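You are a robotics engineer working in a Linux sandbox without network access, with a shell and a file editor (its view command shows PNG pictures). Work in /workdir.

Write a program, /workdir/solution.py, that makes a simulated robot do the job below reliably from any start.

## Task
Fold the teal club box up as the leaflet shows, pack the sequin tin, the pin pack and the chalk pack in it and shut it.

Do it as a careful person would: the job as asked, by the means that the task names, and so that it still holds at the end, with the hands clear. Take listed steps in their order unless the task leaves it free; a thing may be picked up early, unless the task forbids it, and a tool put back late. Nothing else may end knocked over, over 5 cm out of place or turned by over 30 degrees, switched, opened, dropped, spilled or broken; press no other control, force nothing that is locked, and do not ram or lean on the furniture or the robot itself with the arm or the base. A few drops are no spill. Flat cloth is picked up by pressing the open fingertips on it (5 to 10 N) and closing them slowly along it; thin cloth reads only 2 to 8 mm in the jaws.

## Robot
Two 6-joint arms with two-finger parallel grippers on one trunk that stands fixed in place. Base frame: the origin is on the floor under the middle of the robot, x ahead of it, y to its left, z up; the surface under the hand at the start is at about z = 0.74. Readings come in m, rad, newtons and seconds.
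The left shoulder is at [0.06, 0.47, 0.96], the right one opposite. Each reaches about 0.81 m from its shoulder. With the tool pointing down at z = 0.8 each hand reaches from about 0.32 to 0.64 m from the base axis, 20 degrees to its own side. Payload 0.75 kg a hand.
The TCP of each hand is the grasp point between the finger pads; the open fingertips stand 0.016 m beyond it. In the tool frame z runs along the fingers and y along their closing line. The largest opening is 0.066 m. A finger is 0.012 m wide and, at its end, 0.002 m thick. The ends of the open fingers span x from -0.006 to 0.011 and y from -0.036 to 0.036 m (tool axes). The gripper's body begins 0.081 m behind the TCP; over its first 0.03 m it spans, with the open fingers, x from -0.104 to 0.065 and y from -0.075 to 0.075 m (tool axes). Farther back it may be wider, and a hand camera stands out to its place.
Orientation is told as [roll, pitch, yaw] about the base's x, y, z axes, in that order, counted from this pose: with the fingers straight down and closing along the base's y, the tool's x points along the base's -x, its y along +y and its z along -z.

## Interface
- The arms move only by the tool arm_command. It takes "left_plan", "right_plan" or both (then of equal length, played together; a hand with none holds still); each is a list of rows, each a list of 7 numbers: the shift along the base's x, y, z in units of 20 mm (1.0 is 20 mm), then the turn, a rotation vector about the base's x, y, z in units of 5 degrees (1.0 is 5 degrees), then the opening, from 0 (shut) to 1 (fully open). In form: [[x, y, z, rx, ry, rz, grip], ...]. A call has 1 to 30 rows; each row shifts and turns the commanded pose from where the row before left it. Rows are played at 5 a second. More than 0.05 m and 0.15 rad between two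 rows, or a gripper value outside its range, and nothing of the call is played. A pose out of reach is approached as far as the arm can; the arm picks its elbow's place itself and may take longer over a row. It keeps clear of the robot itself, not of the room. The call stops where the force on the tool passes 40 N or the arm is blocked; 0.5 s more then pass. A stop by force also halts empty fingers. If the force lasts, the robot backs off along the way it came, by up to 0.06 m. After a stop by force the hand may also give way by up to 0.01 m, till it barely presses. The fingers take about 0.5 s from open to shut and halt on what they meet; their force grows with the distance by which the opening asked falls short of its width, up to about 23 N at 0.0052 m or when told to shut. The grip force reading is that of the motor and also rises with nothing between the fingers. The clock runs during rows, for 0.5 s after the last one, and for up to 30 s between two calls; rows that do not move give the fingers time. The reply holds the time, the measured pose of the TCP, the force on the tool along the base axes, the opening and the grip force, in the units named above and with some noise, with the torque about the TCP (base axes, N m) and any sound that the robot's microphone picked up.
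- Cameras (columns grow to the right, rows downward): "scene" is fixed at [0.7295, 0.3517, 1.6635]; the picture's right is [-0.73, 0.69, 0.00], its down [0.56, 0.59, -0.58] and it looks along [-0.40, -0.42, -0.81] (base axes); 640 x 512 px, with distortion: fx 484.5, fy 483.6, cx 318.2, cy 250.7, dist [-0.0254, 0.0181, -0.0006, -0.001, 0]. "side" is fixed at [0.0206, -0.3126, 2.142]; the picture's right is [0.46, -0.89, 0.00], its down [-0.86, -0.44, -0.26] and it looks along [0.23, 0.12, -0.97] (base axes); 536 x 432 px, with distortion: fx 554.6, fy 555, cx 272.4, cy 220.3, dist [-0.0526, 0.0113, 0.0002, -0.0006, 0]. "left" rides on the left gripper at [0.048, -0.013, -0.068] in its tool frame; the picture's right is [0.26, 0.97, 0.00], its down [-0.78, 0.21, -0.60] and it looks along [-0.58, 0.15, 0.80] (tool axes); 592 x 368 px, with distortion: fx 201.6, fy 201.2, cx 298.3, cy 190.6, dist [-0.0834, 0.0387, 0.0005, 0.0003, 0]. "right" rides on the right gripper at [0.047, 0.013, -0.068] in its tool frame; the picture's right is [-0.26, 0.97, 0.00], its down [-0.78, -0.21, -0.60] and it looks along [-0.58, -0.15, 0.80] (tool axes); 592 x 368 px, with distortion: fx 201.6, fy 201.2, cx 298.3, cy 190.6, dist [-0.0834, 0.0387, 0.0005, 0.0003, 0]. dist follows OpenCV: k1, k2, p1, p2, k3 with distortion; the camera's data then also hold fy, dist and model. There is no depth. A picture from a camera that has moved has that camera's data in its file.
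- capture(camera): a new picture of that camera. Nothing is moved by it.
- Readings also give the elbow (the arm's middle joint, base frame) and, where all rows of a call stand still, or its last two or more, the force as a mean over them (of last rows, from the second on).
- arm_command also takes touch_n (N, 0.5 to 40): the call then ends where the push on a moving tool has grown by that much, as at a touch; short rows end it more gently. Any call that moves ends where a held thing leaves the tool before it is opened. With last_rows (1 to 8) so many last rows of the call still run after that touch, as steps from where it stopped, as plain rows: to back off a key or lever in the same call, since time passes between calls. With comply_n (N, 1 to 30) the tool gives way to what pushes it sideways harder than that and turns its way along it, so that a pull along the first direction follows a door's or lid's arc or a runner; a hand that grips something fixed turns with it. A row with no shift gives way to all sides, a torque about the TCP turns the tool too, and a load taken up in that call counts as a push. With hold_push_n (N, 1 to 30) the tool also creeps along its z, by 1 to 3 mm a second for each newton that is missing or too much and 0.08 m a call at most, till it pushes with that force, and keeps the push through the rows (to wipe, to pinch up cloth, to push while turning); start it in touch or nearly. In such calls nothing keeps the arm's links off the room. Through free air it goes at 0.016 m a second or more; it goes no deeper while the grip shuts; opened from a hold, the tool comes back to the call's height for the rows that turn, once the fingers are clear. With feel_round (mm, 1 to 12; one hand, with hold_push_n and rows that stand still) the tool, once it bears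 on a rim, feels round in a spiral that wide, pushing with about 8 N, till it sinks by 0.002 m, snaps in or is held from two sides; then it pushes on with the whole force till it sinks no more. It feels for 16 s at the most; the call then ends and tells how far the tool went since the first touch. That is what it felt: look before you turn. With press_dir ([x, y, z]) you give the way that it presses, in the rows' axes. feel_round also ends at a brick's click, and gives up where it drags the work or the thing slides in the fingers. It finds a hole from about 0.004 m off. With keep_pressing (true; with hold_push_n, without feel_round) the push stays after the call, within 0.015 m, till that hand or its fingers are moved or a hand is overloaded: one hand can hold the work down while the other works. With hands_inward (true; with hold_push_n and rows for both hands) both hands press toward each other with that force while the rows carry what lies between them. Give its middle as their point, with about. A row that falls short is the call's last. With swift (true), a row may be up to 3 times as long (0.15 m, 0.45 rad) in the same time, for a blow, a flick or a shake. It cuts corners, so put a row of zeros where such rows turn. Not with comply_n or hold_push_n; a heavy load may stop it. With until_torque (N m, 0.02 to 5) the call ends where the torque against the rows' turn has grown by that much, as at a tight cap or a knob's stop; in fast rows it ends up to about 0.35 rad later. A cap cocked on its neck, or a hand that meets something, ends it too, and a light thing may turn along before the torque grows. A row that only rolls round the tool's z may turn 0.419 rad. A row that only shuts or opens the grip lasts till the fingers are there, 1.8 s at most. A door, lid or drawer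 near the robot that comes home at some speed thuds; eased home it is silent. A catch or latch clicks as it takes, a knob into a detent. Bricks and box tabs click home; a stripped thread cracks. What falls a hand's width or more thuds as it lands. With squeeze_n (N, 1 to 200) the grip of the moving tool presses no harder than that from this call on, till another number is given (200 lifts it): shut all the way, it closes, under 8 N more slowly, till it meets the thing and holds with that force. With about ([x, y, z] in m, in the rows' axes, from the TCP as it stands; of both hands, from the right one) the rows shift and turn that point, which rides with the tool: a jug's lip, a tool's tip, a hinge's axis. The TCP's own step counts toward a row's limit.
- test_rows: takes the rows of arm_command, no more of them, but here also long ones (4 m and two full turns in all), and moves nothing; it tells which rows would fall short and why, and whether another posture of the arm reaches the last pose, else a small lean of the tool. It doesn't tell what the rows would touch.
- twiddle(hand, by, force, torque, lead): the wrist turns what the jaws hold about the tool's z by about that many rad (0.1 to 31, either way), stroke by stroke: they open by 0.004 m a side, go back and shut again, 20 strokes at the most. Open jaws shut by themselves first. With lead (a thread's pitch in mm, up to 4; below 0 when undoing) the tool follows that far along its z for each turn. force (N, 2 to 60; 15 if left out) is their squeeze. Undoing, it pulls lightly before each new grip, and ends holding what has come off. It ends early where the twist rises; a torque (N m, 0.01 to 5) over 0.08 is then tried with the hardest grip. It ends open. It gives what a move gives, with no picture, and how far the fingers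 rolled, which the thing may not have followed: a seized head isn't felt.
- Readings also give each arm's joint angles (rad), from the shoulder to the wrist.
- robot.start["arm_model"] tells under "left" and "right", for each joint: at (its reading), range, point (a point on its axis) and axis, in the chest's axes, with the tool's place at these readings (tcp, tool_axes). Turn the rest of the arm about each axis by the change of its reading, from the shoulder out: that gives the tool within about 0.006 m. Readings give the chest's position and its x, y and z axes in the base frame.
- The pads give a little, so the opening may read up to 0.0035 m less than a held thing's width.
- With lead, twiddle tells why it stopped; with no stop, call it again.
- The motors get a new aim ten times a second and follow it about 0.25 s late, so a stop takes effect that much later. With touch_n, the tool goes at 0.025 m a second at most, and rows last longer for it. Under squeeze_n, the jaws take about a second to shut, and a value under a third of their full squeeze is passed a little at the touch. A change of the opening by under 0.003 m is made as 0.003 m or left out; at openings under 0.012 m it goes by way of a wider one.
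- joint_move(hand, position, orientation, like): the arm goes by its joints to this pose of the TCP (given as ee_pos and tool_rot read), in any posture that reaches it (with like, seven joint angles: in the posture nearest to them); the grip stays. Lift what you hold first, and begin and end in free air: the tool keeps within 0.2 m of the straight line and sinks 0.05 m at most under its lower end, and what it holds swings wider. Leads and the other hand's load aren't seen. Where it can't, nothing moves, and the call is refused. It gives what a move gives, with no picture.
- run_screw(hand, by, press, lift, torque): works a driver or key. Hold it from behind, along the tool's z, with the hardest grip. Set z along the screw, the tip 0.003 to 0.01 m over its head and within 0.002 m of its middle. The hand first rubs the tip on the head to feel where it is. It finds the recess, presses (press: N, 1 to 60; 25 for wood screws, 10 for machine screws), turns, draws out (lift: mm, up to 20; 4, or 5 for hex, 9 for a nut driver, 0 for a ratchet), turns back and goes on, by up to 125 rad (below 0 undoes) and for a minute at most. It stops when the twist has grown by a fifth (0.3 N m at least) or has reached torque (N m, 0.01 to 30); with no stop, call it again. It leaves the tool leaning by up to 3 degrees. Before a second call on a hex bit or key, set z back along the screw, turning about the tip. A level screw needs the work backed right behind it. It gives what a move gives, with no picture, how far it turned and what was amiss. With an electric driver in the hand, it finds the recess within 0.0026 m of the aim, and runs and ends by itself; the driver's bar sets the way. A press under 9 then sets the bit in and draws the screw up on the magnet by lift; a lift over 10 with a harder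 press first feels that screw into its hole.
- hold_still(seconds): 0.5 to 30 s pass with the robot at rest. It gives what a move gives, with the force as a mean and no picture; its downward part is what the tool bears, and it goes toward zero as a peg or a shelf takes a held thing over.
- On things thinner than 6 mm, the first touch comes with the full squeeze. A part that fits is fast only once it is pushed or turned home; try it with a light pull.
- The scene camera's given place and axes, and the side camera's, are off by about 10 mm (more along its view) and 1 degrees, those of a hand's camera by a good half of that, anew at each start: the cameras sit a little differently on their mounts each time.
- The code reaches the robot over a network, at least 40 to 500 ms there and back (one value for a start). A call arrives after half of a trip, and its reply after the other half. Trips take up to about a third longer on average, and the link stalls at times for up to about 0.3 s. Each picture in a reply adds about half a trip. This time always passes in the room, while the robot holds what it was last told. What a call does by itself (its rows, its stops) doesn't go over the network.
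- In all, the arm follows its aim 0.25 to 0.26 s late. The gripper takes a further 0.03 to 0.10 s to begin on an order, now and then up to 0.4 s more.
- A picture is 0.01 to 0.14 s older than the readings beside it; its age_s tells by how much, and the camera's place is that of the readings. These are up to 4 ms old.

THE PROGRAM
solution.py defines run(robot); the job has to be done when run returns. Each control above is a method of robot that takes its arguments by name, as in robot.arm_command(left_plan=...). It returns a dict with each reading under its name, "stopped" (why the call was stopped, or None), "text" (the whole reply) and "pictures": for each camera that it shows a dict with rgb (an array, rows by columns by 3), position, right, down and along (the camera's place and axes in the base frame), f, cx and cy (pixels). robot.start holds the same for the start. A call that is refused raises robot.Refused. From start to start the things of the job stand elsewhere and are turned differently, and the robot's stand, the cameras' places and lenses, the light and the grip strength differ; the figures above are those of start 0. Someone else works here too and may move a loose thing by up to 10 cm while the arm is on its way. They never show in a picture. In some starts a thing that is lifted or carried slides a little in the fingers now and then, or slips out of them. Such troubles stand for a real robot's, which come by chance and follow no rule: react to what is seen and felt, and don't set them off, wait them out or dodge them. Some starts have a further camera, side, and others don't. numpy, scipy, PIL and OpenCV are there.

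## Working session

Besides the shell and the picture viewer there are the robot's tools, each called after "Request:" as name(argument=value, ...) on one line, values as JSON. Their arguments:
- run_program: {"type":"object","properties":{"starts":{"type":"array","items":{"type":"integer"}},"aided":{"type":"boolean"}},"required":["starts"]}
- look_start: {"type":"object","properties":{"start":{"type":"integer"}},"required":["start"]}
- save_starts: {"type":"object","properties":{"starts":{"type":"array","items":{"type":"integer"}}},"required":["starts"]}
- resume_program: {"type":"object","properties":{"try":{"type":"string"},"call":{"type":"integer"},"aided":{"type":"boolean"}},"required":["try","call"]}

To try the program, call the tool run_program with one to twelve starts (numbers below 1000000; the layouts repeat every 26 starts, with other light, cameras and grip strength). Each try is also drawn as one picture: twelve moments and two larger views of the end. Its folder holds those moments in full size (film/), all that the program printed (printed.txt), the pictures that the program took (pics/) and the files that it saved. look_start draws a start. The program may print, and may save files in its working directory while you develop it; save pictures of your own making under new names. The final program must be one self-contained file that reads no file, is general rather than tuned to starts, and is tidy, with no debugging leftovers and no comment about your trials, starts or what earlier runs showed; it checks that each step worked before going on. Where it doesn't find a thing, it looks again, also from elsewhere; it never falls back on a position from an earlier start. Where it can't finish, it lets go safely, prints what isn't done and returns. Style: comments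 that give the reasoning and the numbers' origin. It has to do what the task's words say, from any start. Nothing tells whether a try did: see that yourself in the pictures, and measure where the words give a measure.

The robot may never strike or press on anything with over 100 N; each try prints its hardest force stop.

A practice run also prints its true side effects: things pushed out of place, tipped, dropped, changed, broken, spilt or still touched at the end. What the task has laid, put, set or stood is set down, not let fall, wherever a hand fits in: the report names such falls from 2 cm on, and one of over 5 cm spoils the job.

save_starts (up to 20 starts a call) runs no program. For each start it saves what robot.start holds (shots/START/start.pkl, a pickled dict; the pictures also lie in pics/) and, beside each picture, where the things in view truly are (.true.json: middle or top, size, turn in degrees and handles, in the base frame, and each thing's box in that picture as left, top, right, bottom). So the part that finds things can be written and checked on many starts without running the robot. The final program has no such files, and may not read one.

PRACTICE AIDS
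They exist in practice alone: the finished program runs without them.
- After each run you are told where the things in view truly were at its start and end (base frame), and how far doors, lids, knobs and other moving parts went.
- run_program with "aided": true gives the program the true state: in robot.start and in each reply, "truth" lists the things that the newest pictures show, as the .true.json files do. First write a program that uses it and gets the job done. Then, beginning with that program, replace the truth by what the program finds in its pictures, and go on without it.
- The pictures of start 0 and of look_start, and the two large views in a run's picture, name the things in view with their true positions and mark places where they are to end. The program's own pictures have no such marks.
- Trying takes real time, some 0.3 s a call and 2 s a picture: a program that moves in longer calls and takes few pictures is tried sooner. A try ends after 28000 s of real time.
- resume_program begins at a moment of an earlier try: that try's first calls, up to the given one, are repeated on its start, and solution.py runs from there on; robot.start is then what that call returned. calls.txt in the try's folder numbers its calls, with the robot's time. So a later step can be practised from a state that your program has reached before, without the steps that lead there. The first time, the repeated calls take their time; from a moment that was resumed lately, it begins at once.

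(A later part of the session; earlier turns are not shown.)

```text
truly, parts that move: teal club box left lid wing turns from 90 (shut) to 0 (open) degrees: 0 at the start, -0.1 to 165.8 on the way, 96.4 at the end; teal club box lid flap turns from 90 (shut) to 0 (open) degrees: 0 at the start, 0 to 117.8 on the way, 84.8 at the end; teal club box left back ear turns from 90 (shut) to 0 (open) degrees: 0 at the start, -54.6 to 156.2 on the way, 89.4 at the end; teal club box lid turns from 90 (shut) to 0 (open) degrees: 0 at the start, -0.6 to 94.9 on the way, 94.9 at the end; teal club box left front ear turns from 90 (shut) to 0 (open) degrees: -0 at the start, -54.6 to 143.3 on the way, 89.6 at the end; teal club box back wall turns from 90 (shut) to 0 (open) degrees: -0 at the start, -0.9 to 90.6 on the way, 87.6 at the end; teal club box left side turns from 90 (shut) to 0 (open) degrees: 0 at the start, 0 to 153.4 on the way, 89.7 at the end; teal club box right lid wing turns from 90 (shut) to 0 (open) degrees: 0 at the start, 0 to 157.4 on the way, 91.6 at the end
Looking again, since the fingertip slipped over the edge.
Looking again, since the fingertip slipped over the edge.
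The box is folded, packed and shut.

start 1094: the program ran to its end; ended at 1753 s after 662 calls; force stops 0; side effects: none; picture: runs/089_start1094/film.png
truly, at the start (base frame, m): teal club box middle [0.521, -0.175, 0.741], turned 12.0 degrees; sequin tin middle [0.54, -0.447, 0.75], turned 60.0 degrees; teal club box inside top [0.52, -0.173, 0.743], turned 12.0 degrees; pin pack middle [0.406, -0.414, 0.75], turned 133.0 degrees; chalk pack middle [0.5, 0.233, 0.749], turned -128.0 degrees; teal club box left lid wing middle [0.378, 0.008, 0.741], turned to 0.0 degrees (shut 90.0, open 0.0); teal club box left front ear middle [0.436, -0.303, 0.741], turned to -0.0 degrees (shut 90.0, open 0.0); teal club box lid flap middle [0.456, 0.12, 0.741], turned to 0.0 degrees (shut 90.0, open 0.0); teal club box lid middle [0.477, 0.027, 0.741], turned to 0.0 degrees (shut 90.0, open 0.0); teal club box left back ear middle [0.39, -0.096, 0.741], turned to 0.0 degrees (shut 90.0, open 0.0); teal club box left side middle [0.413, -0.198, 0.741], turned to 0.0 degrees (shut 90.0, open 0.0); teal club box inner wall middle [0.555, -0.331, 0.741], turned to 0.0 degrees (shut 90.0, open 0.0); teal club box back wall middle [0.498, -0.071, 0.741], turned to -0.0 degrees (shut 90.0, open 0.0); teal club box wall top middle [0.549, -0.305, 0.741], turned to -0.0 degrees (shut 90.0, open 0.0); teal club box front wall middle [0.543, -0.278, 0.741], turned to -0.0 degrees (shut 90.0, open 0.0); teal club box right lid wing middle [0.574, 0.051, 0.741], turned to 0.0 degrees (shut 90.0, open 0.0)
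truly, at the end (base frame, m): teal club box middle [0.401, -0.004, 0.741], turned 0.0 degrees; sequin tin middle [0.362, 0.016, 0.753], turned 180.0 degrees; teal club box inside top [0.401, -0.002, 0.743], turned 0.0 degrees; pin pack middle [0.434, 0.021, 0.753], turned 180.0 degrees; chalk pack middle [0.406, -0.032, 0.752], turned 0.0 degrees; white lead middle [0.48, 0.503, 0.743]; white plug middle [0.459, 0.599, 0.746], turned 0.0 degrees; white plug middle [0.501, 0.599, 0.746], turned 0.0 degrees; teal club box wall top middle [0.402, -0.083, 0.79], turned to 80.7 degrees (shut 90.0, open 0.0); teal club box left front ear middle [0.344, -0.083, 0.766], turned to 89.6 degrees (shut 90.0, open 0.0); teal club box front wall middle [0.402, -0.086, 0.766], turned to 89.5 degrees (shut 90.0, open 0.0); teal club box left back ear middle [0.341, 0.074, 0.766], turned to 89.4 degrees (shut 90.0, open 0.0); teal club box inner wall middle [0.402, -0.079, 0.767], turned to 98.3 degrees (shut 90.0, open 0.0); teal club box back wall middle [0.401, 0.079, 0.766], turned to 87.5 degrees (shut 90.0, open 0.0); teal club box lid flap middle [0.402, -0.074, 0.763], turned to 84.8 degrees (shut 90.0, open 0.0); teal club box right front ear middle [0.458, -0.082, 0.765], turned to 89.6 degrees (shut 90.0, open 0.0)
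truly, parts that move: teal club box left lid wing turns from 90 (shut) to 0 (open) degrees: 0 at the start, -0.1 to 156.9 on the way, 90.5 at the end; teal club box left front ear turns from 90 (shut) to 0 (open) degrees: -0 at the start, -43.5 to 142.7 on the way, 89.6 at the end; teal club box lid flap turns from 90 (shut) to 0 (open) degrees: 0 at the start, 0 to 119.2 on the way, 84.8 at the end; teal club box lid turns from 90 (shut) to 0 (open) degrees: 0 at the start, -0.1 to 94.9 on the way, 94.9 at the end; teal club box left back ear turns from 90 (shut) to 0 (open) degrees: 0 at the start, -43.5 to 154.6 on the way, 89.4 at the end; teal club box left side turns from 90 (shut) to 0 (open) degrees: 0 at the start, 0 to 150.3 on the way, 89.7 at the end; teal club box inner wall turns from 90 (shut) to 0 (open) degrees: 0 at the start, 0 to 110.5 on the way, 98.3 at the end; teal club box back wall turns from 90 (shut) to 0 (open) degrees: -0 at the start, -0.9 to 90.6 on the way, 87.5 at the end
Looking again, since the fingertip slipped over the edge.
Looking again, since the fingertip slipped over the edge.
The box is folded, packed and shut.
```

```bash
cd /workdir; cmp solution.py dev/old/final_089.py && echo same; cmp solution.py runs/089_start1083/solution.py && echo same_as_run; ls runs/089_start1083 runs/089_start1083/film; for s in 1083 1085 1091 1093; do ls runs/089_start$s/pics | grep png | tail -14 | tr '\n' ' '; echo; done; grep -n -i -E "stop|force" runs/089_start1091/calls.txt | cut -c1-260 | head; cat dev/mont.py
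```

```text
same
same_as_run
runs/089_start1083:
calls.txt
film
film.png
pics
printed.txt
solution.py

runs/089_start1083/film:
00_0s.png
01_53s.png
02_91s.png
03_161s.png
04_258s.png
05_411s.png
06_583s.png
07_808s.png
08_1008s.png
09_1247s.png
10_1462s.png
11_1735s.png
653_right.png 654_left.png 655_right.png 660_left.png 667_right.png 670_right.png 682_right.png 684_left.png 685_right.png 686_left.png 692_right.png 694_left.png 695_right.png 696_left.png 
572_right.png 573_left.png 574_right.png 580_right.png 587_left.png 590_left.png 602_left.png 604_right.png 605_left.png 606_right.png 612_left.png 614_right.png 615_left.png 616_right.png 
642_right.png 643_left.png 644_right.png 649_left.png 656_right.png 659_right.png 672_right.png 675_left.png 676_right.png 677_left.png 682_right.png 684_left.png 685_right.png 686_left.png 
669_right.png 670_left.png 671_right.png 676_left.png 683_right.png 685_right.png 699_right.png 702_left.png 703_right.png 704_left.png 709_right.png 711_left.png 712_right.png 713_left.png 
import sys,cv2,numpy as np,glob,os
def mont(ims,cols,out,w=None):
    H=max(i.shape[0] for i in ims); W=max(i.shape[1] for i in ims)
    T=[]
    for i in ims:
        s=min(W/i.shape[1],H/i.shape[0]); t=np.zeros((H,W,3),np.uint8); t[:i.shape[0],:i.shape[1]]=i; T.append(t)
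    while len(T)%cols: T.append(T[0]*0)
    M=np.vstack([np.hstack(T[j:j+cols]) for j in range(0,len(T),cols)])
    if w: M=cv2.resize(M,(w,int(M.shape[0]*w/M.shape[1])),interpolation=cv2.INTER_AREA)
    cv2.imwrite(out,M,[1,88])
if __name__=='__main__':
    cols=int(sys.argv[1]); w=int(sys.argv[2]); ims=[]
    for f in sys.argv[3:]:
        im=cv2.imread(f); cv2.putText(im,os.path.basename(f)[:-4],(5,20),0,.6,(0,0,255),2); ims.append(im)
    mont(ims,cols,'/tmp/m.jpg',w)
```

```bash
cd /workdir/runs; python3 ../dev/mont.py 3 1600 089_start1083/pics/{654_left,655_right,696_left}.png 089_start1085/pics/{573_left,574_right,616_right}.png 089_start1091/pics/{643_left,644_right,686_left}.png 089_start1093/pics/{670_left,671_right,713_left}.png; head -3 089_start1091/calls.txt | cut -c1-200; grep -v -E "arm_command|capture|hold_still" 089_start1091/calls.txt | head -5 | cut -c1-200
```

```text
1 4.7 s arm_command
2 6.4 s arm_command
3 6.7 s capture
```

View /tmp/m.jpg

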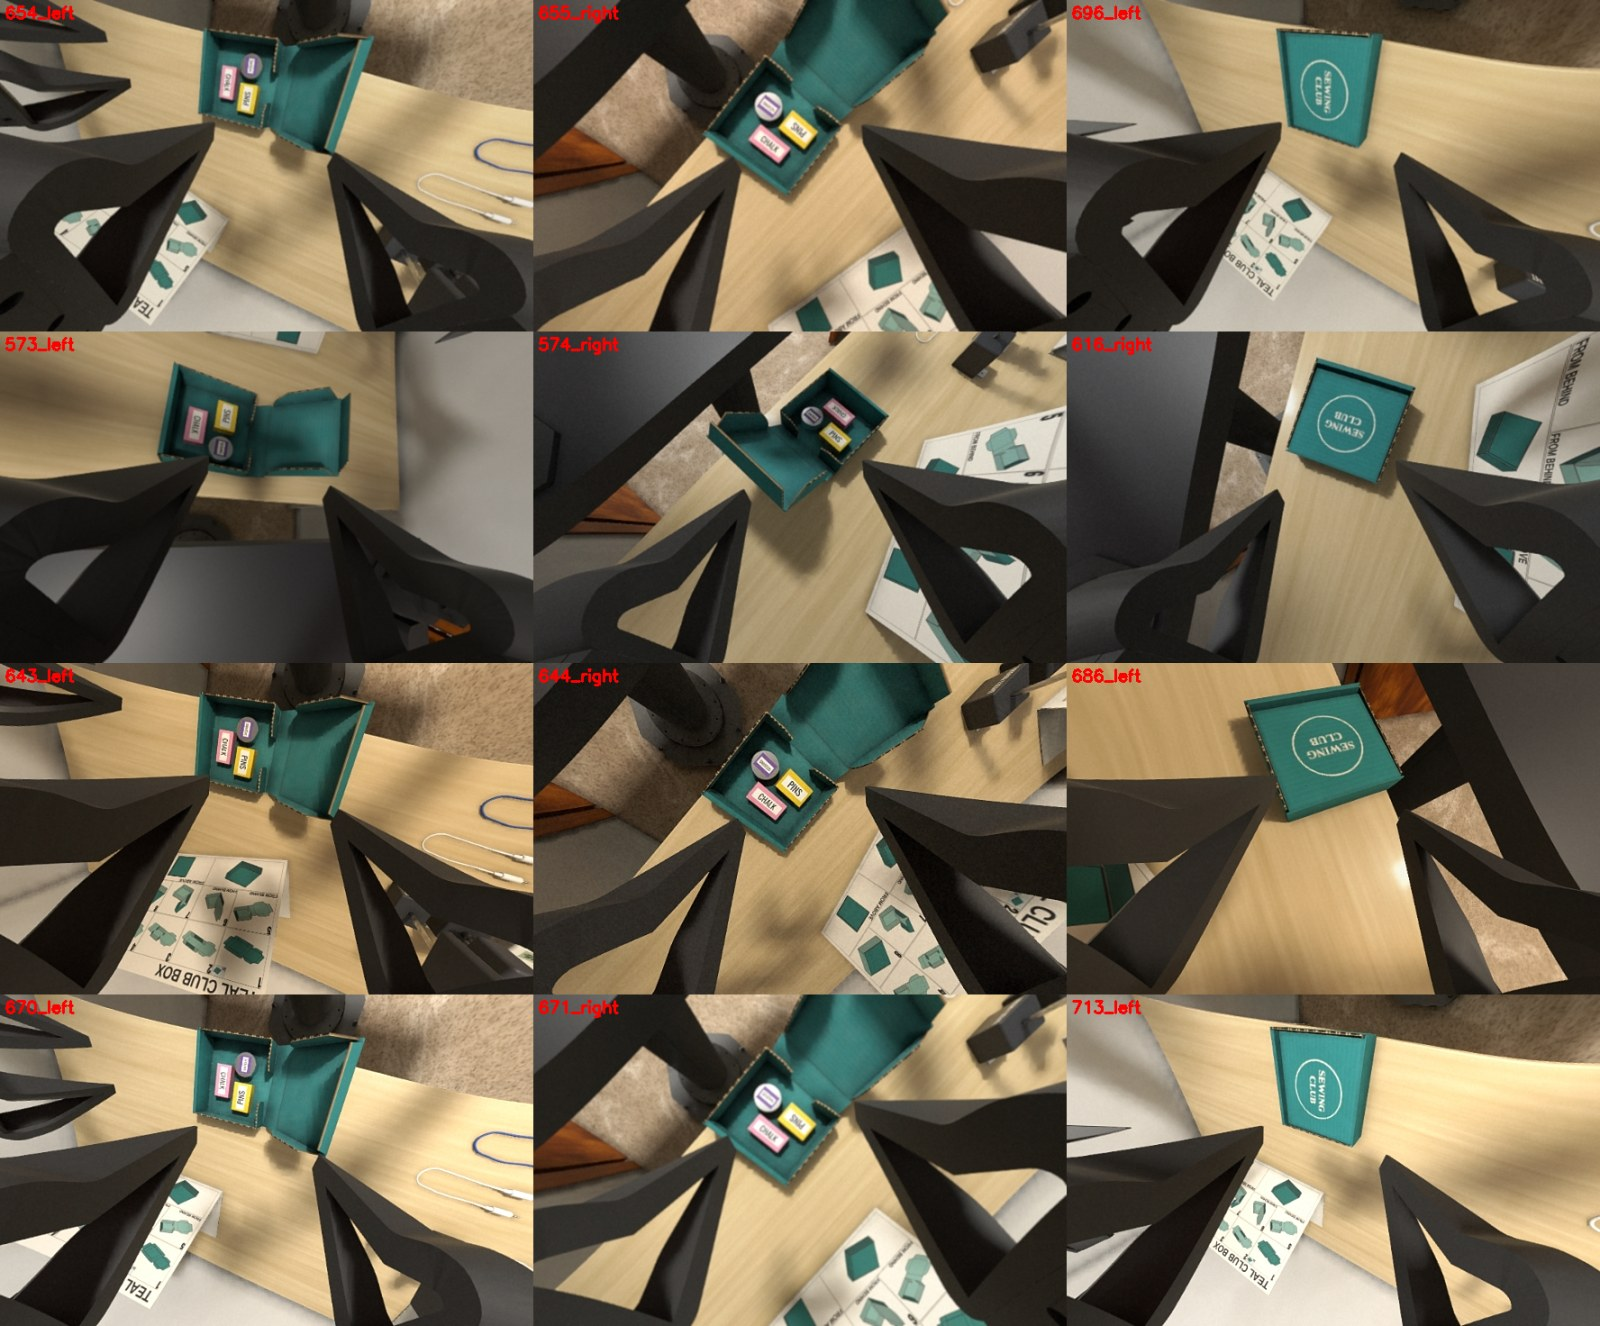

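View /workdir/runs/089_start1091/film.png

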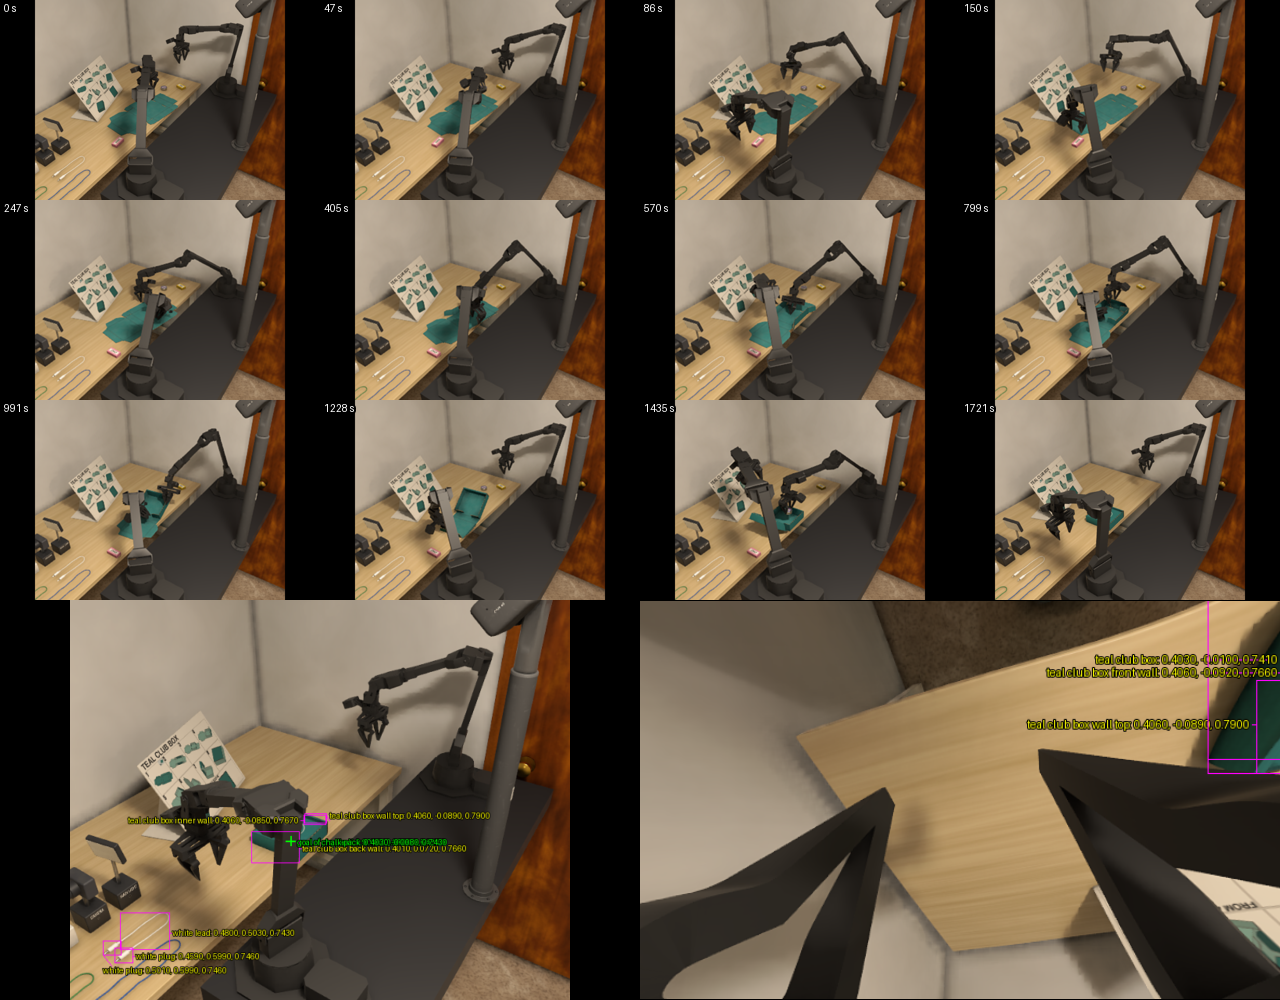

